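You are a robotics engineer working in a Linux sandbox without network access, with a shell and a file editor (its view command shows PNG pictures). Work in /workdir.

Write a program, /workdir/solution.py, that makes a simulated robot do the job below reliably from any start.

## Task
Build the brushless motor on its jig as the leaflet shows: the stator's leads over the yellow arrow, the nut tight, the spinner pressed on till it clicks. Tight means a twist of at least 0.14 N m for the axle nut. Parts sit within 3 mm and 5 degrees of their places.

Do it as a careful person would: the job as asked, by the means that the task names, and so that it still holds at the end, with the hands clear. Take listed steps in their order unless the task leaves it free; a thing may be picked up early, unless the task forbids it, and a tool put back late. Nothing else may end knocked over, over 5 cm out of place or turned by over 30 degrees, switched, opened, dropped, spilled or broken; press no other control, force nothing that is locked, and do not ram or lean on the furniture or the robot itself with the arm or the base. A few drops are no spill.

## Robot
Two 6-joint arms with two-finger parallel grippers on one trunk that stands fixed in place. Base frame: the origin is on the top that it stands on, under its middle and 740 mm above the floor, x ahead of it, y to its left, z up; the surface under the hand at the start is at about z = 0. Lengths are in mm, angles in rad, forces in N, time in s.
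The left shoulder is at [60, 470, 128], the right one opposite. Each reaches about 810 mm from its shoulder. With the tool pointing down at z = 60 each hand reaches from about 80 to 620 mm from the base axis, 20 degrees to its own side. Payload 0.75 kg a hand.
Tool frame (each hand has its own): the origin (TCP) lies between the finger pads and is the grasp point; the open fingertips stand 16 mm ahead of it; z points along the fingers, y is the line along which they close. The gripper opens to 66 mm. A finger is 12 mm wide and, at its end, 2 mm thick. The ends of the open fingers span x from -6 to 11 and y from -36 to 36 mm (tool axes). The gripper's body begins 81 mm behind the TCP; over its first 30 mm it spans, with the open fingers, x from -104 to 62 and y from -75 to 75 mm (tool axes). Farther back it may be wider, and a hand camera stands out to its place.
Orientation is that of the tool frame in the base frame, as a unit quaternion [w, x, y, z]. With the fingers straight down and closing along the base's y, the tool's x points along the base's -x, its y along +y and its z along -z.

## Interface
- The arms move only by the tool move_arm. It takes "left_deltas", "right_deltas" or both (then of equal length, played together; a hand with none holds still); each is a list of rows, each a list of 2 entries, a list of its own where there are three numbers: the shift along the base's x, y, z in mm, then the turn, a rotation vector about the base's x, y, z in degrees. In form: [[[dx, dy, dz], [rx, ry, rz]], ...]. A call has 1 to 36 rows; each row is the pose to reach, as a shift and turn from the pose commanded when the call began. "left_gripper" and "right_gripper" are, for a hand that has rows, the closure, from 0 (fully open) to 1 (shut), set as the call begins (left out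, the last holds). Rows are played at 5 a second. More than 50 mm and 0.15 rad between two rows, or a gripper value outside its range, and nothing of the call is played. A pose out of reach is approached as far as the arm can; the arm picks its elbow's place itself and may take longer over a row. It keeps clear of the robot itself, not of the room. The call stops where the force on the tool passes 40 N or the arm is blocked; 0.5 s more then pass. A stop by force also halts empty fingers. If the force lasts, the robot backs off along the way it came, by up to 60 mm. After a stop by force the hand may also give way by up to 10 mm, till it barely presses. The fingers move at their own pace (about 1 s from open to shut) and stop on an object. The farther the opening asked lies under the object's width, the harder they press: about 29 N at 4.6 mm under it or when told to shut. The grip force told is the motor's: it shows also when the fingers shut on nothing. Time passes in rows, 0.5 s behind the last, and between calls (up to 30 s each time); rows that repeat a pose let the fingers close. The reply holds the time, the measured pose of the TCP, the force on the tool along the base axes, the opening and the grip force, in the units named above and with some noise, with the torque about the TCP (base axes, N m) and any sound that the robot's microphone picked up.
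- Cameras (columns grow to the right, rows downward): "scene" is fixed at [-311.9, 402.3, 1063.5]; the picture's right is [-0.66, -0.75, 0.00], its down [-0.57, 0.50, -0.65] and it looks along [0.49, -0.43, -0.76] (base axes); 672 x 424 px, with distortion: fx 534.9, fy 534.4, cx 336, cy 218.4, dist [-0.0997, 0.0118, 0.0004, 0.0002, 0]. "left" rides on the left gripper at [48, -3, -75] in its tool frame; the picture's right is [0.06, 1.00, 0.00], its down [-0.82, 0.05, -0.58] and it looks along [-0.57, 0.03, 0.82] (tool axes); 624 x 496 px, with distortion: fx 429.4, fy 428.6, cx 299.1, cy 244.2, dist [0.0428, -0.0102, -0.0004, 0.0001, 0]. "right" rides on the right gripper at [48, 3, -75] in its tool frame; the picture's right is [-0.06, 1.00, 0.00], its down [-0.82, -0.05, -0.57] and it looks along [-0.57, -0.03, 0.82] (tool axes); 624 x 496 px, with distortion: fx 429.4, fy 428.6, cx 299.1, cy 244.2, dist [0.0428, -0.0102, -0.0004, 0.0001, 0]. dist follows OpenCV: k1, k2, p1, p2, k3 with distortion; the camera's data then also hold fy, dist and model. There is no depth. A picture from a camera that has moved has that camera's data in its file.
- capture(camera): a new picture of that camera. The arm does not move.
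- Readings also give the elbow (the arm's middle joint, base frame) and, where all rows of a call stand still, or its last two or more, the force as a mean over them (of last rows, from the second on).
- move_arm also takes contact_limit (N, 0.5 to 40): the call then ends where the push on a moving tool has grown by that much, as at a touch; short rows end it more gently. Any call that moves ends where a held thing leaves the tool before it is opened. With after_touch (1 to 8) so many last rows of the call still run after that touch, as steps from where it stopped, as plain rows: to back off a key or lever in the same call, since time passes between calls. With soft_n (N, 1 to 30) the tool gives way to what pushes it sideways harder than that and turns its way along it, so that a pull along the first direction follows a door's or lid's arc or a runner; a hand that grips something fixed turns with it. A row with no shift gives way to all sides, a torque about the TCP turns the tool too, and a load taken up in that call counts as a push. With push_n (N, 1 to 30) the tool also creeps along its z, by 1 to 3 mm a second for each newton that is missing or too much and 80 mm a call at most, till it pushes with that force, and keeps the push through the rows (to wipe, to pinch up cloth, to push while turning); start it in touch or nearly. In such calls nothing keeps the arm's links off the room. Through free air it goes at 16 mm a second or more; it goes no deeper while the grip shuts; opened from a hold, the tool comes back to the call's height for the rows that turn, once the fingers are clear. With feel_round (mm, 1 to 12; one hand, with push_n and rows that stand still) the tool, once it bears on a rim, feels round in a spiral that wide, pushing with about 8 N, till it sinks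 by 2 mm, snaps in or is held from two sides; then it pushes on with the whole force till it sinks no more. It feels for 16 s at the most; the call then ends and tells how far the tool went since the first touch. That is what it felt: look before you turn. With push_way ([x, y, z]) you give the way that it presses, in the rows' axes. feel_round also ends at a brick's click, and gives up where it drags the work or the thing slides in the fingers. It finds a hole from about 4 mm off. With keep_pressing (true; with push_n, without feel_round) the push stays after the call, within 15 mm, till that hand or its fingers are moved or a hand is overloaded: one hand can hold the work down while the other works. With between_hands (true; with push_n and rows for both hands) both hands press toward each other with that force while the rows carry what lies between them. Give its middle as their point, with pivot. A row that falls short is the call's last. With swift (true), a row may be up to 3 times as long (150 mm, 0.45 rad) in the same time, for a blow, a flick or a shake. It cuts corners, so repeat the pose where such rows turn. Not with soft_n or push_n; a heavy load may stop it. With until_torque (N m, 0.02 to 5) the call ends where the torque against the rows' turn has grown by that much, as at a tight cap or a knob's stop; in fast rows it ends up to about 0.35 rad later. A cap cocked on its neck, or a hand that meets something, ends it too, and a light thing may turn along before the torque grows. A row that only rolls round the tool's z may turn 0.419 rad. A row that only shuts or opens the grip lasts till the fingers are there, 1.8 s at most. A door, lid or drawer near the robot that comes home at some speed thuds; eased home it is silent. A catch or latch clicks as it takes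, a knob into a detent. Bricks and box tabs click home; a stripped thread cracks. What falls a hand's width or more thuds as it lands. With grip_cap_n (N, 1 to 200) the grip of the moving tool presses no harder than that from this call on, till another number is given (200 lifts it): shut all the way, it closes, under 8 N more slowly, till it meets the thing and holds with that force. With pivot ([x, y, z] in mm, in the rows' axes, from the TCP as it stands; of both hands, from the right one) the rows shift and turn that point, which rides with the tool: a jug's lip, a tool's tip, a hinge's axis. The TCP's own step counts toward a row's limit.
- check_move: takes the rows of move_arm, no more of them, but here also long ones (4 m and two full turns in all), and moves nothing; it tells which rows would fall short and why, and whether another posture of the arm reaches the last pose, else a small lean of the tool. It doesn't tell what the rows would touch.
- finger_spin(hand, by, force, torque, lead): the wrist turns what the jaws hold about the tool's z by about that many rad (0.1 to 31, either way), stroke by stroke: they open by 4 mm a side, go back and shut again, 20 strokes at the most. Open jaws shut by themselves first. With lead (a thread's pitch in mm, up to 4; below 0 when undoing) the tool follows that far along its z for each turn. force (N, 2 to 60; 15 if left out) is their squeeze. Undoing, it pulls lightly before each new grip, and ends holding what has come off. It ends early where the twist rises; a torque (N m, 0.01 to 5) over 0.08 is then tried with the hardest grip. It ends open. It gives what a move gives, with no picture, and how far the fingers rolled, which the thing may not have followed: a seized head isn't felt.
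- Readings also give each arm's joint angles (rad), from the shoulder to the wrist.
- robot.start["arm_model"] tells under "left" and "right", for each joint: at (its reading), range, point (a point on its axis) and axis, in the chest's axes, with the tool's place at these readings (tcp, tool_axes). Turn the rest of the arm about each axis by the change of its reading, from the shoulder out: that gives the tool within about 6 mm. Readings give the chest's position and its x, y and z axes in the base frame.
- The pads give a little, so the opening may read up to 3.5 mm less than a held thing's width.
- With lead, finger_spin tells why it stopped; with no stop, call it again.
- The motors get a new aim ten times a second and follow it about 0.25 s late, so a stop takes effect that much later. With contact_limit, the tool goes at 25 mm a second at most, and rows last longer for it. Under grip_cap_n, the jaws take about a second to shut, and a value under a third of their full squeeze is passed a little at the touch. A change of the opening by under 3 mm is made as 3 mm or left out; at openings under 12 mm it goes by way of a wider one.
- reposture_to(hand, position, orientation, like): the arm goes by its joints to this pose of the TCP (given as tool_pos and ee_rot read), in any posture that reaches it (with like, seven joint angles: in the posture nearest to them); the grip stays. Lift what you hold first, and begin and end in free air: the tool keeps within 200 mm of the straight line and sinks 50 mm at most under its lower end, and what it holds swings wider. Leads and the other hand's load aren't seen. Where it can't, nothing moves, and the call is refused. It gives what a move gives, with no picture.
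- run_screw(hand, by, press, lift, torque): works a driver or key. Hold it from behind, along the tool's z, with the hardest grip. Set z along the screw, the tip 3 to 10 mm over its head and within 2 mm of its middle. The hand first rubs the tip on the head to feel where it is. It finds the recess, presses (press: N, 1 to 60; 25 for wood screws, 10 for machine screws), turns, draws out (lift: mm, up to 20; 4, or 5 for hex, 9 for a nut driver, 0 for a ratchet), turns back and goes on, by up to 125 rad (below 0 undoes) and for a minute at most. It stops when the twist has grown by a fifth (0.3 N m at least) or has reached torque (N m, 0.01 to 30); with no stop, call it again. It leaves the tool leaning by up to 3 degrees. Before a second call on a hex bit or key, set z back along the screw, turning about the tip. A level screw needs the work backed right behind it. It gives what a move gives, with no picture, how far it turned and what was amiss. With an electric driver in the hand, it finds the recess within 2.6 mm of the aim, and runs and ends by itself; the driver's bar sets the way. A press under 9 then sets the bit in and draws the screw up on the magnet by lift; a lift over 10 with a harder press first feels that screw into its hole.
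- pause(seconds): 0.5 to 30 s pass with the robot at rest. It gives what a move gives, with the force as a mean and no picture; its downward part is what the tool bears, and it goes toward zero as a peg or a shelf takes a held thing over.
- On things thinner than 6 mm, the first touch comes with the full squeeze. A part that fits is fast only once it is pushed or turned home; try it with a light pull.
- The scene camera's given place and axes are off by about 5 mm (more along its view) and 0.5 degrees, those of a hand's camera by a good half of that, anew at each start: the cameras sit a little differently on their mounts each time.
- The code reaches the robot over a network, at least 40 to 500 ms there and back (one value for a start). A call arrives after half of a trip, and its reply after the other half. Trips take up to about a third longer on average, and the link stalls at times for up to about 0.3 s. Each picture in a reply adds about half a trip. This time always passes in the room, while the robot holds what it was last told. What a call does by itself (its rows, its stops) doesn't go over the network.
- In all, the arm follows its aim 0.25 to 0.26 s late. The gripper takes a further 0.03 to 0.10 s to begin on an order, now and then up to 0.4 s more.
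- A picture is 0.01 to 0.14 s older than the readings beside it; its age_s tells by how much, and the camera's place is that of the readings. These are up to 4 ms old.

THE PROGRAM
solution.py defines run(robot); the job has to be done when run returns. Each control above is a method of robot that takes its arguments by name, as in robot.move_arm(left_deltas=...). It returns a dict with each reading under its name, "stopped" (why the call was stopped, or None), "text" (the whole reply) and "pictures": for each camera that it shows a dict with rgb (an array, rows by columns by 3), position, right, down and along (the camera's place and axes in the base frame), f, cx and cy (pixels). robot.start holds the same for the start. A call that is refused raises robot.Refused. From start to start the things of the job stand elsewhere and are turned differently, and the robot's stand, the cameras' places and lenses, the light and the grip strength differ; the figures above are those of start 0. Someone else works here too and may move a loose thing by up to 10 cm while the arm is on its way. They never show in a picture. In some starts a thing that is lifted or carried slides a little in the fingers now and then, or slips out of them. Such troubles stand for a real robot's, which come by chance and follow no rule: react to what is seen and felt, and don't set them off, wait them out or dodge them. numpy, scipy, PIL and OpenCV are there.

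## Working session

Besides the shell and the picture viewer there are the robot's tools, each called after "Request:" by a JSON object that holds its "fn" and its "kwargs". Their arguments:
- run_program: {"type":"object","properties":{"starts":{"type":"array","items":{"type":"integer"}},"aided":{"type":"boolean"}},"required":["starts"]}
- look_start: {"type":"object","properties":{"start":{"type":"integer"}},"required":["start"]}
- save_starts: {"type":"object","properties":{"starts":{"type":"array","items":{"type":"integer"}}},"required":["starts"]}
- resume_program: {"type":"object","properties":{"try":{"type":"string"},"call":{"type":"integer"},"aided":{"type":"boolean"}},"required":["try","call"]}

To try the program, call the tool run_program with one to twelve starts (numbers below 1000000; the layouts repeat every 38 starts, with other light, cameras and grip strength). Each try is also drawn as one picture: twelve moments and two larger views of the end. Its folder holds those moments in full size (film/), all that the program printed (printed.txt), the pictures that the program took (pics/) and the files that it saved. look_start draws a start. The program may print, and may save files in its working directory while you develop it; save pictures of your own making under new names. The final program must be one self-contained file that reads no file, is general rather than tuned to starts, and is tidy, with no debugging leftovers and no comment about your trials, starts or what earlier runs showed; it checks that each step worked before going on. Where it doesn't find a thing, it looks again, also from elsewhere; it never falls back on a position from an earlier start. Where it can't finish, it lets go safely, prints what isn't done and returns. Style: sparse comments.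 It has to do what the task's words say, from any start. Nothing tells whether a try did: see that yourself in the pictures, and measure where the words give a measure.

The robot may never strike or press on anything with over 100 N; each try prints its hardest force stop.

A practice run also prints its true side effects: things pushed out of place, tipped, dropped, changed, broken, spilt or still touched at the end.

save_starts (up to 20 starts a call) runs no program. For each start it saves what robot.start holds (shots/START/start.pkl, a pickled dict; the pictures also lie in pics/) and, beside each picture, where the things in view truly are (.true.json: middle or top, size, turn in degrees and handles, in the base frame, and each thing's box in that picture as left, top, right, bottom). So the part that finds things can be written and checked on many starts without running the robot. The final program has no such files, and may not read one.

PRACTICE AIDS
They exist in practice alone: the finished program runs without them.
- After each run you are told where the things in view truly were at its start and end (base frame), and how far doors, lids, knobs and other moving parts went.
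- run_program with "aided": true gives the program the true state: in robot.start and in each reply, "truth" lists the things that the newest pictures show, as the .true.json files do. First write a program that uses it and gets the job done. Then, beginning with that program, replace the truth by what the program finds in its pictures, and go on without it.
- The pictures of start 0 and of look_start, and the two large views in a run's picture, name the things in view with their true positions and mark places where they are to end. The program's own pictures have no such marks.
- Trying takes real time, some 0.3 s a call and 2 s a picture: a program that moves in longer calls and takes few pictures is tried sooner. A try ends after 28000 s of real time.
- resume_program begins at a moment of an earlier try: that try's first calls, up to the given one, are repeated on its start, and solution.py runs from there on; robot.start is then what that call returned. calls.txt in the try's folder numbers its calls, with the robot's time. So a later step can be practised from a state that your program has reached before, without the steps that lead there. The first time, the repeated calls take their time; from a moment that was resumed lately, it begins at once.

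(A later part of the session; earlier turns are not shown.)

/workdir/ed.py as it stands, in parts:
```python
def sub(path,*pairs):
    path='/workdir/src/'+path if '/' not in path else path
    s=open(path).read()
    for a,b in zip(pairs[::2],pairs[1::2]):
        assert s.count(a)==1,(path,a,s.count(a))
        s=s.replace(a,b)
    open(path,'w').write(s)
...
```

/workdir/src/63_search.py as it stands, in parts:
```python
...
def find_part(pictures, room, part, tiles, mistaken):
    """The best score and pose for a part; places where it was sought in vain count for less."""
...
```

```bash
cd /workdir && cat src/62* src/63* src/65*
```

```text
# ---------------------------------------------------------------- finding the fixtures

def by_arrow(picture, T):
    """Which of the four like turns of the jig's cross its arrow shows."""
    def yellowness(S):
        arrow, beside = (sample(picture.rgb, picture.project([[-41, y, JIG_TOP] for y in ys], S)).mean(0)
                         for ys in ((-1, 0, 1), (-11, 11)))
        return (beside - arrow) @ BLUE
    return max(spun(T, 4), key=yellowness)


def find_jig(picture):
    """The jig's pose in the scene picture; None if it does not show."""
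    spots = [spot_jig(picture, P, 60, np.arange(9) * np.pi / 18, [1]) for P in lattice((180, -300, 0), (420, 60, 0), 120)]
    fit = best_fit(Fit([picture], jig_shape(), S, [5, 5, 0.01, 1e-4, 1e-4, 0.1], (3, 2, 2))
                    for T, _ in sorted(spots, key=lambda spot: -spot[1])[:6] for S in spun(T, 4))
    say("jig", fit.hits, fit.quality) #dev
    return fit.pose if fit.quality > 0.5 else None


# The leaflet's frame lies in the middle of its lower edge, with z up its face.
LEAFLET_LEAN = pose(rot(Y * 0.52), Z * 4)
LEAFLET = np.concatenate([line((0, -205, 0), (0, 205, 0), 40, -Z, WHITE),
                          line((0, -205, 297), (0, 205, 297), 30, Z, WHITE)]
                         + [line((0, 210 * s, 5), (0, 210 * s, 292), 25, Y * s, WHITE) for s in (-1, 1)])


def find_leaflet(picture, jig):
    score, T = highest(best_shift(picture, lambda eye: LEAFLET, pose(rot(Z * yaw), jig[:3, 3] + P) @ LEAFLET_LEAN, 40)
                       for P in lattice((120, -160, 0), (280, 160, 0), 80) for yaw in np.arange(-0.3, 0.31, 0.03))
    say("leaflet", score) #dev
    return Fit([picture], lambda eye: LEAFLET, T, [8, 8, 1, 0.003, 0.005, 0.02], (4, 3, 2)).pose


PLAN = np.stack(np.meshgrid(np.arange(0, 800, 2.0), np.arange(-800, 400, 2.0), BOARD_TOP, indexing="ij"), -1)[:, :, 0]


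def wood_plan(pictures):
    """A plan of the table: 1 where things are the colour of wood, -1 where not, 0 where unseen."""
    layers = []
    for picture in pictures:
        warmth = cv2.GaussianBlur(picture.rgb @ np.float32(WOOD) / (picture.rgb.mean(2) + 20), (0, 0), 1.5)
        pixels, rays = picture.project(PLAN), picture.eye - PLAN
        seen = picture.shows(pixels) & (rays[..., 2] > 0.5 * norm(rays))
        layers.append((sample(warmth, pixels), seen / norm(rays) ** 2))
    values = np.concatenate([warmth[weight > 0] for warmth, weight in layers])
    table = np.percentile(values, 30)
    votes = sum(np.clip((warmth - table - 0.2) / 0.1, -1, 1) * weight for warmth, weight in layers)
    return np.float32(votes / (sum(weight for _, weight in layers) + 1e-9))


def table_reach(plan, positions):
    """Where along a plan's rows the table ends; the first position if it cannot be seen to."""
    steps = (plan[4:] - plan[:-4] > 1.3).sum(1)
    return positions[steps.argmax() + 2 if steps.max() > 25 else 0]


def board_shape(eye):
    """A board's outline; its rail runs along +y."""
    edges = []
    for out, reach, length, top in ((X, 90, 80, 12), (-X, 90, 80, 12), (-Y, 95, 85, 12), (Y, 95, 85, 34)):
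        middle, along = out * reach + Z * top * (eye @ out < reach), np.cross(Z, out) * length
        edges.append(line(middle - along, middle + along, 24, out, WOOD))
    return np.concatenate(edges + [line((-85, 87, 34), (85, 87, 34), 24, -Y, ANY)])


def find_boards(pictures, plan):
    a, b = np.meshgrid(*[np.arange(-150, 151, 2.0)] * 2, indexing="ij")
    yaws, matches = np.arange(30) * np.pi / 60, []
    for yaw in yaws:
        size = np.maximum(abs(a * np.cos(yaw) + b * np.sin(yaw)), abs(b * np.cos(yaw) - a * np.sin(yaw)))
        pattern = np.float32((size < 92) * (0.3 + (size > 78)) - 1.0 * (size > 96) * (size < 110))
        matches.append(cv2.filter2D(plan, -1, pattern / abs(pattern).sum(), borderType=cv2.BORDER_CONSTANT))
    matches, boards = np.array(matches), []
    for _ in range(2):
        k, i, j = np.unravel_index(matches.argmax(), matches.shape)
        T = pose(rot(Z * yaws[k]), PLAN[i, j] * [1, 1, 0])
        views = [picture for picture in pictures if norm((picture.eye - T[:3, 3])[:2]) < 280]
        fits = [Fit(views, board_shape, S, [6, 6, 1, 0.005, 0.005, 0.05], (12, 8, 5, 3, 3)) for S in spun(T, 4)]
        say("board", matches.max(), [(f.hits, round(float(f.quality), 2)) for f in fits]) #dev
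        if matches.max() > 0.45:
            boards.append(best_fit(fits).pose)
        matches[:, norm(PLAN - PLAN[i, j]) < 160] = 0
    return boards


# ---------------------------------------------------------------- finding the parts

def tipped(angle, count):
    return [rot(heading(2 * np.pi * k / count) * angle) for k in range(count)]


def usual_rests(part):
    if part is SPINNER:
        return tipped(np.pi / 2, 16)
    return [rot(Z * yaw) for yaw in ((0, 0.17, 0.35) if part is STATOR else (0,))]


def odd_rests(part):
    if part is SPINNER:
        return [np.eye(3)] + tipped(2.0, 16)
    return [lean @ R for lean in tipped(0.3, 6) for R in usual_rests(part)]


def best_views(pictures, point, radius, count):
    """The pictures that show a place best."""
    ranked = []
    for picture in pictures:
        ray = picture.eye - point
        shown = picture.shows(picture.project(point + radius * heading(np.arange(8) * np.pi / 4))).mean()
        if shown > 0.6 and ray[2] > 0.55 * norm(ray):
            ranked.append((shown ** 2 * ray[2] / norm(ray) ** 2, picture))
    return [picture for _, picture in sorted(ranked, key=lambda view: -view[0])[:count]]


def is_plain(picture, point, span):
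    pixels = picture.project(point + lattice((-span, -span, 0), (span, span, 0), 2))
    return (abs(sample(np.abs(picture.slopes(ANY)), pixels)) * picture.shows(pixels) > 5).sum() < 12


def is_vacant(room, part, T):
    middle = np.array([[*apply(T, part.middle), 0]])
    return room.gaps(np.eye(4), middle, ["table", "boards", "rails", "pegs", "jig", part]).min() > 4


def scan(pictures, room, part, rests, tiles):
    """The likeliest poses of a part among tiles of the table, apart from each other and from known things."""
    coarse = {picture: picture.reduced(2) if part is SPINNER else picture for picture in pictures}
    found = []
    for P in tiles:
        P = P + Z * room.ground(P)
        for picture in best_views(pictures, P, 25, 3):
            if not is_plain(picture, P + Z * 10, 40):
                found += [(*best_shift(coarse[picture], part.shape, shift(P) @ T, 36), picture) for T in rests]
    found.sort(key=lambda candidate: -candidate[0])
    reaches = (8, 5, 3, 2) if part is SPINNER else (4, 3, 2)
    fits = (Fit([picture], part.shape, T, leeway(part, T, 5, 6, 0.15), reaches)
            for score, T, picture in found if score > 0.12 and is_vacant(room, part, T))
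    chosen = []
    for fit in sorted(itertools.islice(fits, 40 + 10 * len(rests)), key=lambda fit: -fit.score):
        if all(norm(apply(fit.pose - T, part.middle)) > 18 for T in chosen):
            chosen.append(fit.pose)
    return chosen[:6]


def confirm(pictures, part, T):
    """How well a part near T shows in the pictures together, and its pose."""
    views = best_views(pictures, apply(T, part.middle), part.radius, 4)
    if not views:
        return 0, T
    starts = [T, best_fit(recognise(picture, part, T, 10, 6, 0.15) for picture in views).pose]
    ray = unit(views[0].eye - T[:3, 3])
    T = best_fit(Fit(views, part.shape, shift(ray * step) @ S, leeway(part, T, 8, 8, 0.15), (6, 4, 3, 2))
                 for S in starts for step in (-9, 0, 9, 18)).pose
    if part is STATOR:
        T = by_leads(views, T, 0)
    fits = [Fit([picture], part.shape, T, leeway(part, T, 1.5, 1, 0.01), (4, 3, 2)) for picture in views]
    return sum(fit.hits for fit in fits) / (sum(fit.visible for fit in fits) + 20), T


def find_part(pictures, room, part, tiles, mistaken):
    """The best score and pose for a part; places where it was sought in vain count for less."""
    found = [(0, None)]
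    for rests in (usual_rests, odd_rests):
        for T in scan(pictures, room, part, [part.resting(R) for R in rests(part)], tiles):
            score, T = confirm(pictures, part, T)
            if is_vacant(room, part, T):
                found.append((score - 0.15 * sum(norm(T[:3, 3] - P) < 20 for P in mistaken), T))
        if highest(found)[0] > 0.7:
            break
    say("find", part.name, [(round(float(v), 2), apply(T, part.middle).round()) for v, T in sorted(found[1:], key=lambda f: -f[0])[:3]]) #dev
    return highest(found)


def on_axle(pictures, part, seat):
    """The best fit of a part anywhere on the axle; the pictures are posed in the jig's frame."""
    top = seat[2, 3] + part.height
    views = [picture.without(np.eye(4), 5, top + 3, AXLE_TOP) if top < AXLE_TOP - 3 else picture for picture in pictures]
    slack = leeway(part, seat, 1.5, 3, 0.05)
    fit = Fit(views, part.shape, seat, slack, (6, 4, 3, 2, 2))
    if fit.quality < 0.75:
        starts = [recognise(view, part, shift(Z * up) @ seat, 4, 5, 0.2).pose for view in views for up in (6, 15, 28)]
        fit = best_fit([fit] + [Fit(views, part.shape, T, slack, (5, 3, 2, 2)) for T in starts if norm(T[:2, 3]) < 8])
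    if part is STATOR:
        fit.pose = by_leads(views, fit.pose)
    return fit


# ---------------------------------------------------------------- planning moves

HOVER = 36.0
PAD = 3.6  # The middle of the finger pads lies this far toward the camera from the tool's axis.


def cheapest(options):
    return sorted((option for option in options if option[0] < np.inf), key=lambda option: option[0])


def within_reach(hand, T):
    """Joints for a pose, or for one a little nearer to or farther from the shoulder."""
    outward = unit((T[:3, 3] - hand.chain.shoulder) * [1, 1, 0])
    for change in (0, -15, 15, -35, 35, -70, 70, -120):
        q = hand.joints(shift(outward * change) @ T)
        if q is not None:
            return q
    return None


def twist(hand, tools):
    """How far the wrist has to roll for these tool poses."""
    outward = unit((tools[..., :3, 3] - hand.chain.shoulder) * [1, 1, 0])
    return np.arccos(np.clip((tools[..., :3, 1] * np.cross(Z, outward)).sum(-1), -1, 1))


def strain(hand, tools):
    worst = 0
    for T in tools:
        if worst < np.inf:
            worst = max(worst, hand.chain.strain(hand.joints(T)))
    return worst


def route(hand, room, goal, onward=()):
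    """A clear path of joint poses to a goal, as low as it can be; None if there is none."""
    balls = gripper_balls(round(hand.width))
    if hand.part:
        balls = np.concatenate([balls, load_balls(hand.part, hand.held)])
    now, end, beyond = hand.tool(), hand.joints(goal), [hand.joints(T) for T in onward]
    if any(q is None for q in [end, *beyond]):
        return None
    middle = pose(facing(0), [290, 0.5 * hand.chain.shoulder[1], 230])
    ways = [(height, []) for height in (0, 85, 118, 150, 200, 260)] + [(170, [middle])]
    ways = ways[int(norm(goal[:2, 3] - now[:2, 3]) > 70):]
    for clearance, (height, detour) in itertools.product((12, 4), ways):
        raised = [[shift(Z * (height - T[2, 3])) @ T] if T[2, 3] < height - 5 else [] for T in (now, goal)]
        stops = [hand.q, *(within_reach(hand, T) for T in raised[0] + detour + raised[1]), end]
        if any(q is None for q in stops):
            continue
        legs = list(zip(stops, stops[1:]))
        poses = np.array([now] + [hand.tool(q) for a, b in legs for q in hand.between(a, b, 10)])
        gaps = room.gaps(poses, balls)
        needed = [gaps[k] - 1 + 0.25 * norm(poses[:, :3, 3] - poses[k, :3, 3])[:, None] for k in (0, -1)]
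        if (gaps >= np.minimum(clearance, np.minimum(*needed))).all():
            path = [q for a, b in legs for q in [a] + hand.between(a, b)][1:]
            if all(map(hand.chain.tucked_in, path[2:])) and hand.allowed(path + beyond):
                return path
    return None


def viewpoint(hand, target, turn, lean, distance):
    """The tool pose from which the camera sees a target just beyond the fingertips."""
    R = facing(azimuth(target - hand.chain.shoulder) + turn, lean)
    return pose(R, target - R @ (hand.seat[:3, 3] + distance * np.array([-0.45, 0, 0.893])))


def grasps(part, T):
    """Tool poses in the frame of a part at T that come from above, with a cost for each."""
    up = T[2, :3]
    if abs(up[2]) > 0.87:
        yaws, reach = np.radians(np.arange(5, 360, 10)), 3
    else:
        yaws = azimuth(up) + np.radians([0, 12, -12, 24, -24, 180, 168, 192, 156, 204])
        reach = 0.35 * part.radius
    found = []
    for yaw in yaws:
        for lean in np.radians(np.arange(-180, 180, 7.5)):
            R = facing(yaw, lean)
            if up @ R[:, 2] > -0.6 or up[2] > 0.87 and abs(lean) > 0.8:
                continue
            height = min(part.tips + 3 + 4 * abs(np.sin(lean)), part.height - 3 * (abs(lean) > 0.8))
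            if up[2] < -0.87:
                height = min(height, part.height / 2)
            pad = np.array([0 if part is NUT and lean == 0 else PAD, 0, 16 - reach])
            cost = 4 * np.arccos(min(1, -up @ R[:, 2])) ** 2 + 12 * (up @ R[:, 1]) ** 2
            found.append((pose(R, Z * height - R @ pad), cost + (part is STATOR and abs(R[0, 1]) > 0.8)))
    if abs(up[2]) < 0.3:
        for roll, side in itertools.product((0, 0.2, -0.2), (-1, 1)):
            down = -heading(azimuth(up) + roll)
            R = np.column_stack([np.cross(Z * side, down), Z * side, down])
            found.append((pose(R, part.middle - R @ [PAD, 0, 18.5 - part.radius]), 3 + 10 * roll ** 2))
    return np.array([G for G, _ in found]), np.array([cost for _, cost in found])


class OnAxle:
    """The poses in which a part can end on the axle."""

    def __init__(self, jig, part):
        poses = spun(jig @ shift(Z * part.seat))
        self.poses = poses[[len(poses) // 2]] if part is STATOR else poses
        self.rise = max(AXLE_TOP, NUT.seat + NUT.height * (part is SPINNER)) + 14 - part.seat
        self.steepest = 0.1 if part is NUT else 1.45 if part is SPINNER else 1.0

    def ends(self, held):
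        return self.poses


class SetAside:
    """Poses in which a part can rest on free spots, standing or else lying."""
    rise, steepest = 30, 1.0

    def __init__(self, part, spots, lying):
        self.part, self.spots, self.lying = part, spots, lying

    def ends(self, held):
        if not self.lying:
            return np.concatenate([spun(spot, 8) for spot in self.spots])
        back = -inv(held)[:3, 2]
        up, lean = unit(back * [1, 1, 0]), np.arcsin(back[2])
        pitch = np.clip(lean - np.clip(lean, -0.75, 0.75), -0.7, 0.3)
        return self.spots @ self.part.resting(rot(-Y * pitch) @ np.array([Z, np.cross(up, Z), up]))


def best_places(hand, room, part, held, goal, count):
    """Those of a goal's poses that the hand can take a part down to, as (cost, pose), best first."""
    places, found = goal.ends(held), []
    places = places[slant(places @ inv(held)) < goal.steepest]
    if not len(places):
        return []
    tools = places @ inv(held)
    costs = room.crowding(shift(Z * 2.5) @ tools, gripper_balls(round(part.breadth(inv(held)) + 6)), [part])
    costs += 0.5 * twist(hand, tools) ** 2 + 4 * slant(tools) ** 2
    for k in np.argsort(costs)[:min(40, np.isfinite(costs).sum())]:
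        if sum(cost <= costs[k] for cost, _ in found) >= count:
            break
        found.append((costs[k] + strain(hand, [shift(Z * up) @ tools[k] for up in (-3, goal.rise)]), places[k]))
    return cheapest(found)[:count]


def best_grasps(hand, room, part, T, goal, tried=()):
    """Grasps that are clear and in reach at both ends, as (cost, grasp, opening), best first."""
    choices, base_costs = grasps(part, T)
    for tool in tried:
        if norm(tool[:3, 3] - T[:3, 3]) < 50:
            base_costs += 2.0 * (abs((T @ choices)[:, :3, 1] @ tool[:3, 1]) > 0.93)
    useful = [slant(goal.ends(inv(G))[:1] @ G)[0] < goal.steepest - 0.05 for G in choices]
    breadths, options, found = np.array([part.breadth(G) for G in choices]), [], []
    for breadth, (spare, extra) in itertools.product(set(breadths[useful]), ((15, 0), (9, 1.5))):
        opening, group = min(66, round(breadth + spare)), useful & (breadths == breadth)
        tools = T @ choices[group]
        costs = base_costs[group] + extra + 0.15 * twist(hand, tools) ** 2
        for back in (0, 15, HOVER):
            costs += room.crowding(tools @ shift(-Z * back), gripper_balls(opening), [part]) / 2
        options += [(cost, G, opening) for cost, G in zip(costs, choices[group])]
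    for cost, G, opening in cheapest(options):
        cost += strain(hand, [T @ G, T @ G @ shift(-Z * HOVER), shift(Z * 30) @ T @ G])
        if cost < np.inf:
            found += [(cost + more, G, opening) for more, _ in best_places(hand, room, part, inv(G), goal, 1)]
        if len(found) == 12:
            break
    return cheapest(found)


def free_spots(hand, room, part, lying):
    """Clear places on the table or a board that a hand can reach, and the right one take a part from."""
    width = {STATOR: 40, SPINNER: 32}.get(part, part.radius + 4)
    points = lattice((140, -540, 0), (500, 140, 0), 12)
    points[:, 2] = room.ground(points, width + 6)
    points = points[np.isfinite(points[:, 2])]
    spots = np.array([shift(P) for P in points])
    ring = np.concatenate([arc(r, z, 10, ANY)[:, 0] for r in (width, width / 2, 1) for z in (6, 22)])
    gaps = room.gaps(spots, np.c_[ring, np.zeros(len(ring))], ["table", "boards", part]).min(1)
    far = np.maximum(norm(points[:, :2] - hand.chain.shoulder[:2]), norm(points[:, :2] - RIGHT_SHOULDER))
    headroom = room.gaps(spots, np.array([[0, 0, 130, 0]]), ["table", part]).min(1)
    costs = (np.maximum(1 - gaps / 45, 0) * 3 + np.maximum(1 - headroom / 115, 0) * 4
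             + (np.maximum(abs(far - 400) - 90, 0) / 80) ** 2)
    chosen = []
    for k in np.argsort(np.where(gaps > 8, costs, np.inf))[:(gaps > 8).sum()]:
        if all(norm(points[k] - spot[:3, 3]) > 45 for spot in chosen):
            chosen.append(spots[k])
        if len(chosen) == 5:
            break
    if not lying or not chosen:
        return np.array(chosen)
    spots = np.concatenate([spun(spot, 12) for spot in chosen])
    tools = spots @ pose(facing(np.pi, 0.75), Z * (part.radius + 12))
    near = norm((tools @ [0, 0, -200, 1])[:, :2] - RIGHT_SHOULDER)
    clear = room.gaps(tools, gripper_balls(round(part.waist + 15)), ["table", part]).min(1) > 4
    return spots[clear & (near > 230) & (near < 520)]


def asides(hand, room, part):
    goals = (SetAside(part, free_spots(hand, room, part, lying), lying)
             for lying in (False, True)[:1 + (part is SPINNER)])
    return [goal for goal in goals if len(goal.spots)]
```

```bash
cd /workdir && cat src/70* src/75*; cat devlog.py d7.py dv.sh odd.py
```

```text
# ---------------------------------------------------------------- looking round

PARKING = {"left": pose(facing(0), [330, 450, 260]), "right": pose(facing(0), [330, -450, 260])}
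TURNS = (0, 0.7, -0.7, 1.5, -1.5, 2.3, -2.3)
SURVEY = {"right": [(x, y, 10) for k, x in enumerate((130, 270, 410, 540))
                    for y in (-520, -345, -170, 5, 180)[::-1 if k % 2 else 1]],
          "left": [(x, y, 10) for x in (150, 330, 510) for y in (60, 220, 380)]}
TILES = lattice((0, -720, 0), (700, 460, 0), 66)


class Bench:
    """The two hands and what is known of the things round them."""

    def __init__(self, robot):
        self.robot = robot
        self.right, self.left = Hand(robot, "right"), Hand(robot, "left")
        self.room = Room()
        self.room.set_walls(610, -610)  # The hands keep inside these till the walls have been seen.
        self.jig, self.stack = None, []
        self.loose = {}
        self.last_seen = {part: np.array([300.0, -150, 0]) for part in PARTS}
        self.mistaken = {part: [] for part in PARTS}

    def set_jig(self, T):
        self.jig = pose(rot(Z * azimuth(T[:3, 0])), T[:3, 3] * [1, 1, 0])
        self.room.set_jig(self.jig, self.stack)

    def set_part(self, part, T):
        self.loose[part], self.room.solids[part], self.last_seen[part] = T, part_solids(part, T), T[:3, 3]

    def unset_part(self, part):
        self.loose.pop(part, None)
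        self.room.solids.pop(part, None)

    def travel(self, hand, goal, onward=()):
        """Goes to a pose by a clear way; tells whether there was one."""
        path = route(hand, self.room, goal, onward)
        done = path is not None and hand.follow(path)
        say("travel", hand.side, goal[:3, 3], path and len(path), done, hand.tool()[:3, 3] - goal[:3, 3], hand.reply["stopped"]) #dev
        return done

    def park(self, hand):
        hand.grip(66)
        if not any(self.travel(hand, shift(P) @ PARKING[hand.side]) for P in ((0, 0, 0), (-40, 0, 30), (0, 0, 60))):
            raise Trouble(f"the {hand.side} arm cannot get out of the way")

    def ready(self, hand):
        """Clears the way for a hand."""
        other = self.left if hand is self.right else self.right
        if norm(other.tool()[:3, 3] - PARKING[other.side][:3, 3]) > 90:
            self.park(other)
        if not hand.sights:
            self.calibrate(hand)

    def view(self, hand, target, wishes):
        """A picture of a target from the first of some (turn, lean, distance) that can be reached."""
        for wish in wishes:
            T = viewpoint(hand, target, *wish)
            sight = np.linspace(apply(T, hand.seat[:3, 3]), target, 12)[:-3]
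            if (hand.joints(T) is not None and self.room.gaps(T, gripper_balls(66)).min() > 15
                    and self.room.gaps(np.eye(4), np.c_[sight, np.zeros(9)], ["axle"]).min() > 5
                    and self.travel(hand, T)):
                return hand.look()
        return None

    def calibrate(self, hand):
        """Learns an arm's flaws by looking at the jig from several sides."""
        if hand is self.right:
            views = [[(turn, lean, distance)] for turn, lean, distance in [
                (0, 0, 320), (0, -0.3, 215), (1.2, 0.1, 210), (2.3, -0.1, 210), (0, 0.1, 205),
                (-1.2, 0.1, 210), (-2.3, -0.1, 210), (-0.6, -0.2, 270), (0.5, 0.45, 230)]]
        else:
            views = [[(turn, lean + more, distance + 150 * more) for more in np.arange(0, 0.65, 0.1)]
                     for turn, lean, distance in [(0, 0.1, 340), (0.35, 0.3, 290), (-0.35, 0.3, 290),
                                                  (0, 0.5, 260), (0, 0.2, 250)]]
        pictures = []
        for wishes in views:
            picture = self.view(hand, apply(self.jig, Z * 35), wishes)
            if picture is None:
                continue
            pictures.append(picture)
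            if len(pictures) == 1:
                hand.find_fingers(pictures)
                picture.pose = hand.camera(picture.q)
            guess = self.jig
            if len(hand.sights) < 3:
                guess = spot_jig(picture, self.jig[:3, 3], 60, azimuth(self.jig[:3, 0]) + np.arange(-2, 3) * 0.07)[0]
            fit = Fit([picture], jig_shape(self.stack), guess, [30, 30, 30, 0.1, 0.1, 0.1], (10, 7, 5, 3, 2, 2))
            say("cal", hand.side, fit.hits, fit.quality, offset(self.jig, fit.pose) * DEG) #dev
            if fit.quality > 0.55 and fit.hits > 40:
                if not self.right.sights:
                    self.set_jig(self.jig @ inv(fit.pose) @ by_arrow(picture, fit.pose))
                    fit = Fit([picture], jig_shape(), by_arrow(picture, fit.pose), fit.slack, (3, 2))
                hand.learn(picture, self.jig, fit)
        if len(hand.sights) < 2 or not hand.find_fingers(pictures):
            raise Trouble(f"the {hand.side} arm could not take its bearings from the jig")
        hand.learn()
        say("flaws", hand.flaws[:12] * 1000, hand.flaws[12:15], hand.flaws[15:18] * 1000, hand.flaws[18:], offset(hand.mount, hand.seat) * DEG, hand.bias) #dev

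    def sight_jig(self, picture, part=None, T=None):
        """The jig's pose as this picture has it, leaving out what a part at T covers."""
        view, shape = picture.without(T, part.radius + 1, 0, part.height) if part else picture, jig_shape(self.stack)
        fit = Fit([view], shape, self.jig, [1.5, 1.5, 1, 0.004, 0.004, 0.01], (7, 5, 3, 2, 2))
        if fit.quality < 0.65:
            starts = [best_shift(view, shape, self.jig @ pose(rot(Z * yaw)), 25)[1] for yaw in np.arange(-3, 4) * 0.05]
            fit = best_fit([fit] + [Fit([view], shape, S, fit.slack, (5, 3, 2, 2)) for S in starts])
        say("jig", fit.hits, fit.quality, offset(self.jig, fit.pose) * DEG) #dev
        if fit.quality < 0.5 or fit.hits < 20:
            return self.jig
        self.set_jig(fit.pose)
        return fit.pose

    def survey(self, hand, targets):
        wishes = [(turn, lean, 340) for turn in (0, 0.8, -0.8, 1.7, -1.7) for lean in (-0.15, 0.05, 0.25, 0.45)]
        pictures = [picture for P in targets if (picture := self.view(hand, np.array(P, float), wishes))]
        for picture in pictures:
            self.room.cover(picture, ["robot", "leaflet", "axle"])
        return pictures

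    def look_round(self):
        """Finds the jig, the things that stand about and the parts."""
        for hand in (self.left, self.right):
            self.park(hand)
        for away in (0, 0, 90):
            if away:
                self.travel(self.right, shift([-away, 0, away]) @ PARKING["right"])
            scene = Picture(self.robot.capture(camera="scene")["pictures"]["scene"])
            if (jig := find_jig(scene)) is not None:
                break
        else:
            raise Trouble("the jig is not to be seen")
        self.set_jig(jig)
        self.room.set_leaflet(find_leaflet(scene, self.jig))
        self.ready(self.right)
        mark("survey") #dev
        pictures = self.survey(self.right, SURVEY["right"])
        mark("survey") #dev
        plan = wood_plan(pictures)
        self.room.set_walls(table_reach(plan[305:], PLAN[305:, 0, 0]), table_reach(plan[:, 95::-1].T, PLAN[0, 95::-1, 1]))
        boards = find_boards(pictures, plan)
        for T in boards:
            self.room.add_board(T)
        for part in (STATOR, BELL, LOWER_BEARING, UPPER_BEARING, COLLAR, SPACER, NUT, SPINNER):
            self.pick_out(part, pictures, TILES, 0.55)
        boards.sort(key=lambda T: norm(T[:3, 3] - self.last_seen[SPACER]) - norm(T[:3, 3] - self.last_seen[COLLAR]))
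        for T, pegs in zip(boards, (STATOR_PEGS, ROTOR_PEGS)):
            self.room.add_pegs(T, pegs)

    def pick_out(self, part, pictures, tiles, least):
        score, T = find_part(pictures, self.room, part, tiles, self.mistaken[part])
        if score > least:
            self.set_part(part, T)
            say("found", part.name, score, truth(part, T, True)) #dev
        return score > least

    def search(self, part):
        """Looks for a part: round where it last was, then everywhere, then with the other hand."""
        near = self.last_seen[part] * [1, 1, 0]
        pictures = self.survey(self.right, near + [(-60, -60, 10), (-60, 60, 10), (60, 60, 10), (60, -60, 10)])
        if self.pick_out(part, pictures, TILES[norm(TILES - near) < 200], 0.62):
            return
        pictures += self.survey(self.right, SURVEY["right"])
        if self.pick_out(part, pictures, TILES, 0.55):
            return
        self.ready(self.left)
        pictures += self.survey(self.left, SURVEY["left"])
        self.ready(self.right)
        if not self.pick_out(part, pictures, TILES, 0.4):
            raise Lost(f"the {part.name} is nowhere to be seen")

    def locate(self, part):
        """Has a close look at a loose part, searching for it if it is not where it was."""
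        self.right.grip(66)
        for _ in range(4):
            if part not in self.loose:
                self.search(part)
            T = self.loose[part]
            for turns in (TURNS, TURNS[3:] + TURNS[1:3], TURNS[::-1]):
                wishes = [(turn, lean, distance) for distance in (190, 240, 300, 380)
                          for lean in (0, 0.25, 0.5) for turn in turns]
                picture = self.view(self.right, apply(T, part.middle), wishes)
                if picture is None:
                    return T
                fit = recognise(picture, part, T, 10, 3, 0.2)
                say("locate", part.name, fit.hits, fit.quality, offset(T, fit.pose) * DEG, "truth", truth(part, fit.pose)) #dev
                if fit.quality > 0.6:
                    self.set_part(part, fit.pose)
                    return fit.pose
                if fit.quality < 0.4:
                    break
            self.unset_part(part)
            self.mistaken[part].append(T[:3, 3])
        raise Trouble(f"the {part.name} cannot be made out")


# ---------------------------------------------------------------- handling

class Handler(Bench):
    """Takes, carries and sets down parts."""

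    def __init__(self, robot):
        super().__init__(robot)
        self.tried = []

    def take(self, hand, part, options):
        """Grips a loose part by the first grasp that the arm can get to, and lifts it."""
        T = self.loose[part]
        for _, grasp, opening in options:
            hand.grip(opening)
            if self.travel(hand, T @ grasp @ shift(-Z * HOVER), [T @ grasp]):
                break
        else:
            self.tried += [T @ options[0][1], T @ options[-1][1]]
            raise Trouble(f"there is no way to the {part.name}")
        self.tried.append(T @ grasp)
        for span, back in ((12, 5), (4, 0)):
            fit = recognise(hand.look(), part, T, span, 2, 0.08)
            say("take", part.name, fit.hits, fit.quality, offset(T, fit.pose) * DEG, "truth", truth(part, fit.pose)) #dev
            if fit.quality < 0.5:
                raise Trouble(f"the {part.name} is not where it was")
            T = fit.pose
            if back:
                hand.slide(T @ grasp @ shift(-Z * back))
        ok = hand.settle(T @ grasp, 0.9, 0.9, 0.025, (PAD, 0, 13))
        say("settled", ok, offset(T @ grasp, hand.tool()) * DEG, hand.force) #dev
        if norm(offset(T @ grasp, hand.tool())[:3]) > 3 or norm(hand.force) > 17:
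            raise Trouble(f"the fingers met something beside the {part.name}")
        hand.grip(0, grip_cap_n=200)
        say("gripped", hand.width, hand.reply[hand.side + "_grasp_force"], offset(T @ grasp, hand.tool()) * DEG, hand.force) #dev
        self.unset_part(part)
        hand.part, hand.held = part, inv(hand.tool()) @ T
        self.lift_clear(hand)
        self.check_hold(hand, hand.look())

    def lift_clear(self, hand):
        """Lifts the held part off what it lies on, and off the axle if it is round it."""
        foot = (hand.tool() @ hand.held - self.jig)[:3, 3]
        hand.slide(shift(Z * max(28, (AXLE_TOP + 12 - foot[2]) * (norm(foot[:2]) < 20))) @ hand.tool())

    def check_hold(self, hand, picture):
        """Sees how the part now sits between the fingers."""
        part, tool = hand.part, hand.tool()
        fit = recognise(picture, part, tool @ hand.held, 6, 2.5, 0.08)
        if fit.quality < 0.6:
            fit = best_fit([fit, recognise(picture, part, tool @ hand.held, 12, 5, 0.25)])
        say("hold", part.name, hand.width, fit.hits, fit.quality, offset(hand.held, inv(tool) @ fit.pose) * DEG, "truth", truth(part, fit.pose)) #dev
        if fit.quality < 0.5:
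            raise Trouble(f"the {part.name} has turned in the hand")
        hand.held = inv(tool) @ fit.pose

    def bring(self, hand, goal):
        """Carries the held part to above the best of a goal's poses, and gives that pose."""
        for _, place in best_places(hand, self.room, hand.part, hand.held, goal, 4):
            tool = place @ inv(hand.held)
            if self.travel(hand, shift(Z * goal.rise) @ tool, [tool]):
                return place
        raise Trouble(f"there is no way to take the {hand.part.name} down")

    def lower(self, hand, place, end, step=7):
        """Takes the held part straight down to a height over its place, or till it bears; gives its height."""
        def height():
            return (hand.tool() @ hand.held - place)[2, 3]

        aim = height()
        while aim > end:
            aim = max(aim - (step if aim > 10 else min(step, 3.5)), end)
            free = hand.slide(shift(Z * aim) @ place @ inv(hand.held), 3)
            say("down", aim, free, offset(place, hand.tool() @ hand.held) * DEG, hand.force, hand.width, hand.reply["stopped"]) #dev
            if not free or hand.force[2] > 6.5 and height() > aim + 1.8:
                break
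        return height()

    def release(self, hand):
        """Lets go of the held part and draws the fingers clear; gives the part's pose."""
        part, T = hand.part, hand.tool() @ hand.held
        hand.part = None
        hand.grip(min(66, part.breadth(inv(hand.held)) + 14))
        self.room.solids[part] = part_solids(part, T)
        hand.slide(shift(Z * (60 if part is SPINNER else 30)) @ hand.tool())
        return T

    def set_aside(self, hand, goal):
        part, place = hand.part, self.bring(hand, goal)
        self.lower(hand, place, -6)
        self.set_part(part, self.release(hand))

    def fetch(self, part):
        """Takes a part in the right hand, shifting it first if it lies badly."""
        for shifts in range(4):
            T = self.locate(part)
            options = best_grasps(self.right, self.room, part, T, OnAxle(self.jig, part), self.tried)
            say("grasps", [(round(float(c), 1), round(float(np.degrees(slant(T @ g)))), o) for c, g, o in options]) #dev
            cost = options[0][0] - (5 if part is SPINNER else 0) if options else np.inf
            if options and (shifts or cost < 4.5) or not self.shift_part(part, cost - 2):
                if not options:
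                    raise Trouble(f"neither hand can take the {part.name} where it lies")
                return self.take(self.right, part, options)
        raise Trouble(f"the {part.name} cannot be taken")

    def shift_part(self, part, limit):
        """Moves a part to where the right hand can take it well, if that costs less than a limit."""
        plans = []
        for hand, extra in ((self.right, 0), (self.left, 1.5)):
            for goal in asides(hand, self.room, part):
                options = best_grasps(hand, self.room, part, self.loose[part], goal, self.tried)
                say("shift", hand.side, goal.lying, len(goal.spots), [(round(float(c), 1), round(float(np.degrees(slant(self.loose[part] @ g)))), o) for c, g, o in options]) #dev
                if options and options[0][0] + extra < limit:
                    plans.append((-options[0][0] - extra, hand, goal, options))
        if plans:
            _, hand, goal, options = highest(plans)
            self.ready(hand)
            self.take(hand, part, options)
            self.set_aside(hand, goal)
            self.ready(self.right)
        return bool(plans)

    def free_hands(self):
        """Sets down what a hand still holds and backs it away."""
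        for hand in (self.left, self.right):
            if part := hand.part:
                self.lift_clear(hand)
                for goal in asides(hand, self.room, part):
                    if hand.part:
                        with contextlib.suppress(Trouble):
                            self.set_aside(hand, goal)
                if hand.part:
                    self.put_back(hand)
            elif hand.tool()[2, 3] < 150:
                hand.grip(min(66, hand.width + 12))
                hand.slide(hand.tool() @ shift(-Z * HOVER))

    def recover(self, part):
        if part not in self.loose:
            self.last_seen[part] = min((hand.tool()[:3, 3] for hand in (self.left, self.right)), key=lambda P: P[2])
        self.free_hands()
        self.ready(self.right)

    def put_back(self, hand):
        part, place = hand.part, self.tried[-1] @ hand.held
        self.travel(hand, shift(Z * 30) @ self.tried[-1])
        self.lower(hand, place, -3)
        self.set_part(part, self.release(hand))


import pickle as _pk, time as _tm, traceback as _tb
DEG=np.array([1,1,1,57.3,57.3,57.3])
NAMES={'stator':'wound stator','lower bearing':'ball bearing','upper bearing':'ball bearing','spacer':'brass spacer','rotor bell':'rotor bell','collar':'axle collar','nut':'axle nut','spinner':'spinner cap'}
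SPY=None; CAP=1150
class Spy:
    def __init__(s,robot):
        global SPY; SPY=s
        s._r=robot; s.start=robot.start; s.Refused=robot.Refused; s.log=[]; s.truth=robot.start.get('truth'); s.n=0; s.f=open('dev.txt','w'); s.fits=[]; s.shots=[]; s.t0=_tm.time()
    def __getattr__(s,name):
        fn=getattr(s._r,name)
        def call(**kw):
            if s.n>CAP or _tm.time()-s.t0>2400: raise RuntimeError('cap')
            o=fn(**kw); s.n+=1
            if 'truth' in o: s.truth=o['truth']
            s.log.append((s.n,name,kw,{k:(v if k!='pictures' else {c:{a:(b if a!='rgb' else cv2.imencode('.png',b)[1]) for a,b in p.items()} for c,p in v.items()}) for k,v in o.items()}))
            for k in o:
                if 'sound' in k or 'heard' in k: say('SOUND',k,o[k])
            return o
        return call
    def save(s,**extra): _pk.dump(dict(start=dict(s.start),log=s.log,fits=s.fits,shots=s.shots,**extra),open('log.pkl','wb'))
def say(*a):
    if SPY is None: return
    with np.printoptions(suppress=True,precision=1,floatmode='fixed',linewidth=200): print(f'[{SPY.n}]',*[round(float(x),2) if isinstance(x,float) else x for x in a],file=SPY.f,flush=True)
def truth(part,T):
    if SPY is None or not SPY.truth: return ''
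    c=apply(T,part.middle+(X*11 if part is STATOR else 0)); ts=[t for t in SPY.truth if t['name']==NAMES[part.name]]
    if not ts: return None
    t=min(ts,key=lambda t:norm(c-t['centre'])); return f"{(c-t['centre']).round(1)} T{np.degrees(tilt(T)):.0f}/{t['tilt']}"
_look=Hand.look
def _look2(h):
    p=_look(h); p.n=SPY.n; p.side=h.side; SPY.shots.append((SPY.n,h.side,p.pose.copy(),h.width,h.seat.copy(),p.q.copy())); return p
Hand.look=_look2
_fit=Fit.__init__
def _fit2(f,pictures,shape,*a,**k):
    _fit(f,pictures,shape,*a,**k); p=pictures[0]
    if SPY is not None and hasattr(p,'n'): SPY.fits.append((p.n,getattr(shape,'__name__',''),p.project(shape(apply(inv(f.pose),p.eye))[:,0],f.pose).astype(np.float32),f.hits,f.quality,f.pose))
Fit.__init__=_fit2
def truth(part,T,anywhere=False):
    if SPY is None or not SPY.truth: return ''
    pool=[t for l in SPY.log[-90:] for t in l[3].get('truth',[])] if anywhere else SPY.truth
    c=apply(T,part.middle+(X*11 if part is STATOR else 0)); ts=[t for t in pool if t['name']==NAMES[part.name]]
    if not ts: return None
    j=[t for t in SPY.start['truth'] if t['name']=='motor jig']
    if j and hasattr(SPY,'jig0'): c=apply(inv(SPY.jig0),c)+[*j[0]['centre'][:2],0]
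    t=min(ts,key=lambda t:norm(c-t['centre'])); return f"{(c-t['centre']).round(1)} T{np.degrees(tilt(T)):.0f}/{t['tilt']}"
_cal=Bench.calibrate
def _cal2(b,h):
    _cal(b,h)
    if h is b.right: SPY.jig0=b.jig.copy(); SPY.extra['jig0']=b.jig.copy()
Bench.calibrate=_cal2
def mark(tag,b=None):
    if tag=='survey': SPY.extra.setdefault('survey',[]).append(SPY.n); return
    say('=====',tag); dump(b,tag)
def _enc(v):
    if isinstance(v,Part): return ('@part',v.name)
    if isinstance(v,Solid): return ('@solid',v.__dict__)
    if isinstance(v,dict): return {_enc(k):_enc(x) for k,x in v.items()}
    if isinstance(v,list): return [_enc(x) for x in v]
    return v
def _dec(v):
    if isinstance(v,tuple) and len(v)==2 and isinstance(v[0],str) and v[0]=='@part': return {p.name:p for p in PARTS}[v[1]]
    if isinstance(v,tuple) and len(v)==2 and isinstance(v[0],str) and v[0]=='@solid': o=Solid.__new__(Solid); o.__dict__.update(v[1]); return o
    if isinstance(v,dict): return {_dec(k):_dec(x) for k,x in v.items()}
    if isinstance(v,list): return [_dec(x) for x in v]
    return v
def dump(b,tag):
    hs=lambda h:{k:v for k,v in h.__dict__.items() if k not in('robot','chain','reply')}
    _pk.dump(dict(n=SPY.n,start=dict(SPY.start),jig0=SPY.jig0,state=_enc(dict(right=hs(b.right),left=hs(b.left),room=b.room.__dict__,bench={k:v for k,v in b.__dict__.items() if k not in('robot','left','right','room')}))),open(f'state_{tag}.pkl','wb'))
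def restore(r,run,tag):
    d=_pk.load(open(f'/workdir/runs/{run}/state_{tag}.pkl','rb')); now=r.start; r.start=d['start']; r.n=d['n']; r.jig0=d['jig0']; b=Builder(r); s=_dec(d['state'])
    for h in(b.right,b.left): h.__dict__.update(s[h.side]); h.reply=now
    b.room.__dict__.update(s['room']); b.__dict__.update(s['bench']); return b
RESUME=None
_run=run
def run(robot):
    r=Spy(robot); r.extra={}; t0=_tm.time()
    try:
        if RESUME:
            b=restore(r,*RESUME[:2]); k=[p.name for p in PARTS].index(RESUME[1])
            for part in PARTS[k:k+RESUME[2]]: mark(part.name,b); b.mount(part)
            b.park(b.right)
        else: _run(r)
    except Exception: say(_tb.format_exc()); print('EXCEPTION')
    say('time',_tm.time()-t0,_tm.process_time()); r.save(**r.extra)
#!/bin/bash
# dv.sh RUN [from] [to] : dev.txt without routine lines
awk -v a=${2:-0} -v b=${3:-99999} '{n=substr($1,2,length($1)-2)+0; if($1!~/^\[/ || (n>=a && n<=b)) print}' runs/$1/dev.txt | grep -vE "${X:-\] (travel|cal|flaws|down|miss|jig|settled|gripped) }" | sed 's/np.float64//g; s/array//g' | cut -c1-${W:-170}
import pickle,numpy as np,glob,sys
std=('left_','right_','chest','truth','pictures','text','time','stopped','taken','stops so far','hardest press',"right joints allow","left joints allow",'every row','right hand would','left hand would','fingers rolled','strokes')
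for pat in sys.argv[1:]:
  for f in sorted(glob.glob(f'/workdir/runs/{pat}*/log.pkl')):
    d=pickle.load(open(f,'rb')); last=None
    for l in d['log']:
        n,name,kw,o=l; ex={k:v for k,v in o.items() if not k.startswith(std)}
        if o.get('stopped') or ex: print(f[14:26],n,name,(o.get('stopped') or '')[:130],ex,o.get('right_elbow'),o.get('right_joint angles',[])[:4])
        last=o if 'hardest press of base, trunk or arm so far' in o else last
    print(f[14:26],'END',last and last['hardest press of base, trunk or arm so far'],last and last['stops so far'])
```

```bash
cd /workdir && python3 - <<'E'
from ed import *
sub('src/70_bench.py','''        score, T = find_part(pictures, self.room, part, tiles, self.mistaken[part])
''','''        score, T = find_part(pictures, self.room, part, tiles, self.mistaken[part])
        for picture in pictures:
            picture.slope_maps.clear()
''')
E
cat ed.py; for r in runs/019_start{40,50,60,52,68} runs/018_* runs/017_*; do echo "## $r"; grep -hE "wrench|nut grip|stroke" $r/dev.txt | tail -n 9 | sed 's/np.float64//g; s/array//g' | cut -c1-210; done
```

```text
def sub(path,*pairs):
    path='/workdir/src/'+path if '/' not in path else path
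    s=open(path).read()
    for a,b in zip(pairs[::2],pairs[1::2]):
        assert s.count(a)==1,(path,a,s.count(a))
        s=s.replace(a,b)
    open(path,'w').write(s)
def between(path,a,b,new):
    path='/workdir/src/'+path if '/' not in path else path
    s=open(path).read(); assert s.count(a)==1,(a,s.count(a)); i=s.index(a); j=s.index(b,i) if b else len(s)
    open(path,'w').write(s[:i]+new+s[j:])
## runs/019_start40
[549] wrench 0.04 [ 0.0  0.0  2.5  3.5 10.5 14.5 11.5  7.5 12.5 12.5  9.5  8.5  5.5  2.5  3.5] 23.8
[553] nut grip 24.0 32.8 [ 0.8  0.2 -0.4  0.6 -0.4 -0.1] [2.2 3.0 2.9]
[573] wrench 0.04 [ 0.0  0.0 -0.5  6.5 11.5  8.5 12.5 12.5 16.5 10.5 12.5  8.5 12.5 10.5  8.5  5.5 10.5  1.5  4.5  4.5  1.5  2.5] 23.5
[577] nut grip 24.0 33.5 [ 0.2  0.0 -0.5  0.4 -0.6 -0.1] [-2.7 -1.9  0.0]
[592] wrench 0.04 [ 0.0  0.0  3.5  8.5 13.5 18.5 13.5 13.5 12.5  9.5  8.5 10.5  8.5  6.5  8.5  4.5  5.5] 23.7
[597] nut grip 24.0 33.2 [ 0.8  0.0 -0.1 -0.1 -0.2 -0.2] [ 3.5  5.1 -0.2]
[610] wrench 0.04 [ 0.0  0.0  4.5  6.5 17.5 18.5 13.5 16.5 22.5 10.5 11.5 12.5 11.5  3.5  6.5] 23.8
[616] nut grip 24.0 32.6 [ 0.8  0.1 -0.0  0.4 -0.6  0.0] [-0.5 -0.4  0.1]
[620] wrench 0.04 [ 0.0  0.0  2.5 11.5 21.5 21.5] 24.0
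## runs/019_start50
[476] stroke False -2.72 2.71 81.56 0.04 [ 2.9  2.4 -4.0] 23.3 None [  0.4   0.3 101.8]
[482] nut grip 24.2 14.5 [-1.1  0.2  0.8 -0.4  0.0 -0.1] [ 0.6 -0.4  5.0]
[484] stroke False -2.72 2.72 80.48 0.0 [-0.5 -2.2  2.2] 23.9 None [-0.1 -0.8 98.4]
[490] nut grip 24.3 16.2 [ 0.0  0.7  0.9 -0.3  0.0 -0.4] [5.0 4.2 0.6]
[492] stroke False -2.72 2.72 79.4 0.04 [5.7 5.3 0.1] 24.2 None [-0.1 -0.8 98.2]
[498] nut grip 23.4 15.5 [-0.9  0.2  1.8 -0.5 -0.2 -0.2] [-2.8 -2.6  4.2]
[499] stroke True -2.71 -2.32 79.32 -0.22 [-1.4 -2.1 -0.6] 23.4 stopped in row 4 (right hand): the torque grew by the amount asked; the commanded pose is now the measured one [-0.5 -0.2 96.5]
[508] nut grip 23.8 33.3 [ 0.3  0.5  0.2  0.3 -0.0 -0.1] [-2.5 -2.7  4.0]
[518] wrench 0.04 [ 0.0  0.0 -3.0  9.0 16.0 15.0 19.0 17.0 18.0 17.0 21.0 22.0] 23.8
## runs/019_start60
[472] stroke False -2.71 2.71 82.38 0.11 [-5.1 -7.9  0.0] 23.3 None [ -0.4  -1.3 103.0]
[481] nut grip 24.4 14.6 [ 0.7  0.5 -0.2  0.3  0.2 -0.3] [4.6 5.2 0.5]
[483] stroke False -2.74 2.7 81.29 0.08 [-5.4 -7.8 -7.1] 24.4 None [  0.0   0.1 105.8]
[489] nut grip 23.7 14.6 [ 1.1  0.5  0.1 -0.2  0.1  0.2] [-3.6 -5.2  0.0]
[491] stroke False -2.72 2.72 80.21 0.04 [-1.8 -4.2  0.4] 23.3 None [ 0.3  0.9 98.8]
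[497] nut grip 24.4 14.7 [-0.2  0.7 -1.1  0.4 -0.1  0.3] [7.2 8.0 0.4]
[499] stroke True -2.73 2.46 79.18 0.01 [2.5 4.2 3.3] 23.7 stopped in row 5 (right hand): the torque grew by the amount asked; the commanded pose is now the measured one [ -0.2   1.3 104.8]
[508] nut grip 22.9 32.9 [ 0.9  0.3 -0.5 -0.8  0.5 -0.5] [-3.2 -4.6  0.0]
[515] wrench 0.06 [ 0.0  0.0  2.0  5.0  5.0 11.0 19.0 23.0 21.0] 22.9
## runs/019_start52
[613] nut grip 24.0 32.7 [-0.4 -0.1 -0.8  0.4  0.1 -0.2] [ 2.8  5.1 -0.6]
[632] wrench 0.03 [ 0.0  0.0  4.0  7.0 14.0 12.0 10.0 11.0 10.0 12.0  7.0  8.0  0.0  4.0  5.0  8.0  5.0  2.0  8.0  1.0 -6.0] 23.2
[639] nut grip 23.8 33.0 [-0.4 -0.1  0.3  0.3 -0.5  0.4] [-0.2  2.4 -1.0]
[656] wrench 0.03 [  0.0   0.0   0.0  14.0   6.0   8.0  11.0  11.0   9.0   9.0   2.0   9.0   4.0   7.0   7.0   3.0   5.0   0.0 -12.0] 23.2
[662] nut grip 23.8 32.8 [-0.9 -0.4 -0.1  0.3 -0.5  0.3] [-0.2  1.0 -0.8]
[680] wrench 0.03 [ 0.0  0.0 -4.0  2.0  5.0  9.0  8.0 13.0  9.0 10.0 12.0 11.0  8.0  7.0  4.0 -1.0  7.0  5.0  1.0 -9.0] 23.2
[685] nut grip 23.8 32.4 [ 1.0 -0.1 -0.4  0.5 -0.0  0.4] [0.0 2.0 0.1]
    twists.append(self.wrench(max(np.median(frictions), 0.02)))
  File "solution.py", line 1816, in wrench
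## runs/019_start68
[756] nut grip 24.0 32.9 [ 0.5  0.1 -0.9 -0.4 -0.2  0.3] [ 1.9  2.2 -0.8]
[773] wrench 0.06 [ 0.0  0.0  6.5  5.5 11.5 12.5  9.5  9.5  9.5 10.5  6.5 13.5  7.5  6.5  4.5  3.5  4.5  0.5  2.5] 23.6
[780] nut grip 24.0 32.2 [ 0.2 -0.2 -0.4 -0.5  0.0  0.3] [2.3 3.7 0.4]
[800] wrench 0.06 [ 0.0  0.0 -1.5  5.5  2.5 12.5  9.5 12.5 11.5  9.5  9.5 10.5  6.5  9.5  6.5  3.5  8.5  4.5  6.5  6.5  3.5 -0.5] 23.6
[818] nut grip 24.4 15.6 [ 0.1  0.2  0.2  0.4  0.5 -0.1] [ 5.2  4.0 -0.6]
[819] stroke True -2.69 -2.37 79.96 -0.17 [-1.7 -0.8  0.3] 23.6 stopped in row 4 (right hand): the torque grew by the amount asked; the commanded pose is now the measured one [-0.3 -0.2 98.8]
[824] nut grip 24.0 33.1 [ 0.3  0.3  0.0  0.3 -0.4 -1.3] [-1.2 -2.2  0.5]
    twists.append(self.wrench(max(np.median(frictions), 0.02)))
  File "solution.py", line 1816, in wrench
## runs/018_start39
## runs/018_start42
[556] stroke True -2.72 2.72 82.43 0.05 [-0.4 -2.1  0.1] 23.4 None [ -0.1  -0.4 100.4]
[563] nut grip 24.1 16.1 [ 1.3  0.5 -1.1 -0.3  0.3  0.3] [-3.8 -5.3  1.0]
[565] stroke True -2.71 2.72 81.35 0.03 [-2.6 -3.9  0.9] 23.4 None [ -0.5  -0.3 102.2]
[571] nut grip 24.5 15.0 [-0.8 -0.0  0.5 -0.4  0.2 -0.2] [4.7 5.1 4.6]
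[573] stroke True -2.71 2.71 80.27 0.01 [2.8 1.6 0.8] 24.5 None [-0.6 -0.6 98.8]
[579] nut grip 24.1 14.9 [-0.4  0.3  0.1  0.1  0.3  0.3] [0.7 1.0 2.1]
[581] stroke False -2.72 2.37 79.26 0.0 [-1.8 -2.0  0.7] 23.4 stopped in row 5 (right hand): the torque grew by the amount asked; the commanded pose is now the measured one [-0.0 -1.1 98.5]
[592] nut grip 23.0 33.5 [-0.1 -0.0 -0.2 -0.5  0.3 -0.1] [6.9 8.3 1.4]
[596] wrench 0.03 [ 0.0  0.0  4.0 19.0 23.0 26.0] 23.0
## runs/018_start47
## runs/018_start69
[514] stroke False -2.69 -2.39 79.61 -0.14 [-0.7  0.4 -0.1] 23.5 stopped in row 4 (right hand): the torque grew by the amount asked; the commanded pose is now the measured one [-0.3  0.1 97.9]
[522] nut grip 24.0 32.8 [ 0.7 -0.3 -1.1  0.4  0.1 -0.1] [-2.1 -4.4  0.6]
[544] wrench 0.03 [ 0.0  0.0  5.0 14.0 15.0 16.0 13.0 14.0 11.0 15.0 13.0  5.0 -4.0 -4.0 -4.0 -4.0 -2.0  3.0 -4.0  0.0  7.0 10.0 10.0 14.0] 23.0
[545] stroke False -2.45 -1.84 79.49 -0.01 [4.6 1.3 1.3] 0.0 stopped in row 7 (right hand): the torque grew by the amount asked; the commanded pose is now the measured one [ 14.7  -8.3 100.3]
[558] nut grip 24.0 33.0 [-0.3 -0.3 -0.1 -0.0  0.2 -0.2] [2.0 3.9 0.5]
[580] wrench 0.03 [  0.0   0.0  10.0  12.0  23.0  13.0  17.0  16.0  14.0  14.0  12.0   2.0   0.0   2.0  -2.0   4.0   4.0 -10.0  -2.0  -4.0  -6.0   3.0   1.0  11.0] 23.2
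[581] stroke False -2.42 -2.35 79.47 -0.07 [-1.9 -2.2  0.0] 23.2 stopped in row 3 (right hand): the torque grew by the amount asked; the commanded pose is now the measured one [-0.8  0.0 98.7]
[594] nut grip 24.0 33.1 [-1.5 -0.4 -0.5 -0.1 -0.2 -0.1] [-2.1 -2.6 -0.5]
[616] wrench 0.03 [ 0.0  0.0  1.0 12.0 19.0 17.0 17.0 19.0 10.0 21.0 12.0 10.0  4.0 -1.0 13.0  5.0  6.0 -5.0 -1.0 -1.0 -2.0 -8.0 -5.0 -7.0] 23.2
## runs/017_start25
[407] stroke 0 True 2.78 None [24.0 11.0  5.0] [-3.4 -3.1 -1.4] 23.2 [-0.7  0.4  0.2] 2.51 84.43 [([330.0, -150.0, 91.0], 142.0, 0, [84.0, 97.0])]
[424] stroke 1 True 2.79 None [ 24.0 -16.0   3.0] [-5.0 -4.0 -8.0] 24.5 [-1.1 -0.6  4.8] 2.07 83.34 [([330.0, -150.0, 90.0], -166.0, 0, [83.0, 96.0])]
[434] stroke 2 True 2.78 None [ 17.0 -21.0   6.0] [-1.4 -3.5 -3.9] 23.5 [-0.2 -1.0  1.9] 1.67 82.25 [([330.0, -152.0, 89.0], -112.0, 0, [82.0, 95.0])]
[442] stroke 3 True 2.79 None [ 18.0 -13.0   3.0] [ -7.8 -10.4   0.1] 23.2 [-0.8 -3.2 -2.8] 1.23 81.16 [([331.0, -152.0, 88.0], -75.0, 0, [81.0, 94.0])]
[449] stroke 4 True 2.79 None [ 18.0 -18.0   1.0] [-6.1 -6.7  0.4] 23.2 [-0.6 -2.7 -2.0] 1.33 80.07 [([331.0, -152.0, 87.0], -39.0, 0, [80.0, 93.0])]
[455] stroke 5 False 0.86 stopped in row 28 (right hand): the torque grew by the amount asked; the commanded pose is now the measured one [  4.0 -14.0 -11.0] [-2.5 -2.1  0.7] 23.5 [ 2.1 -2.2 -1.5] 2.79 79.36 [(
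```

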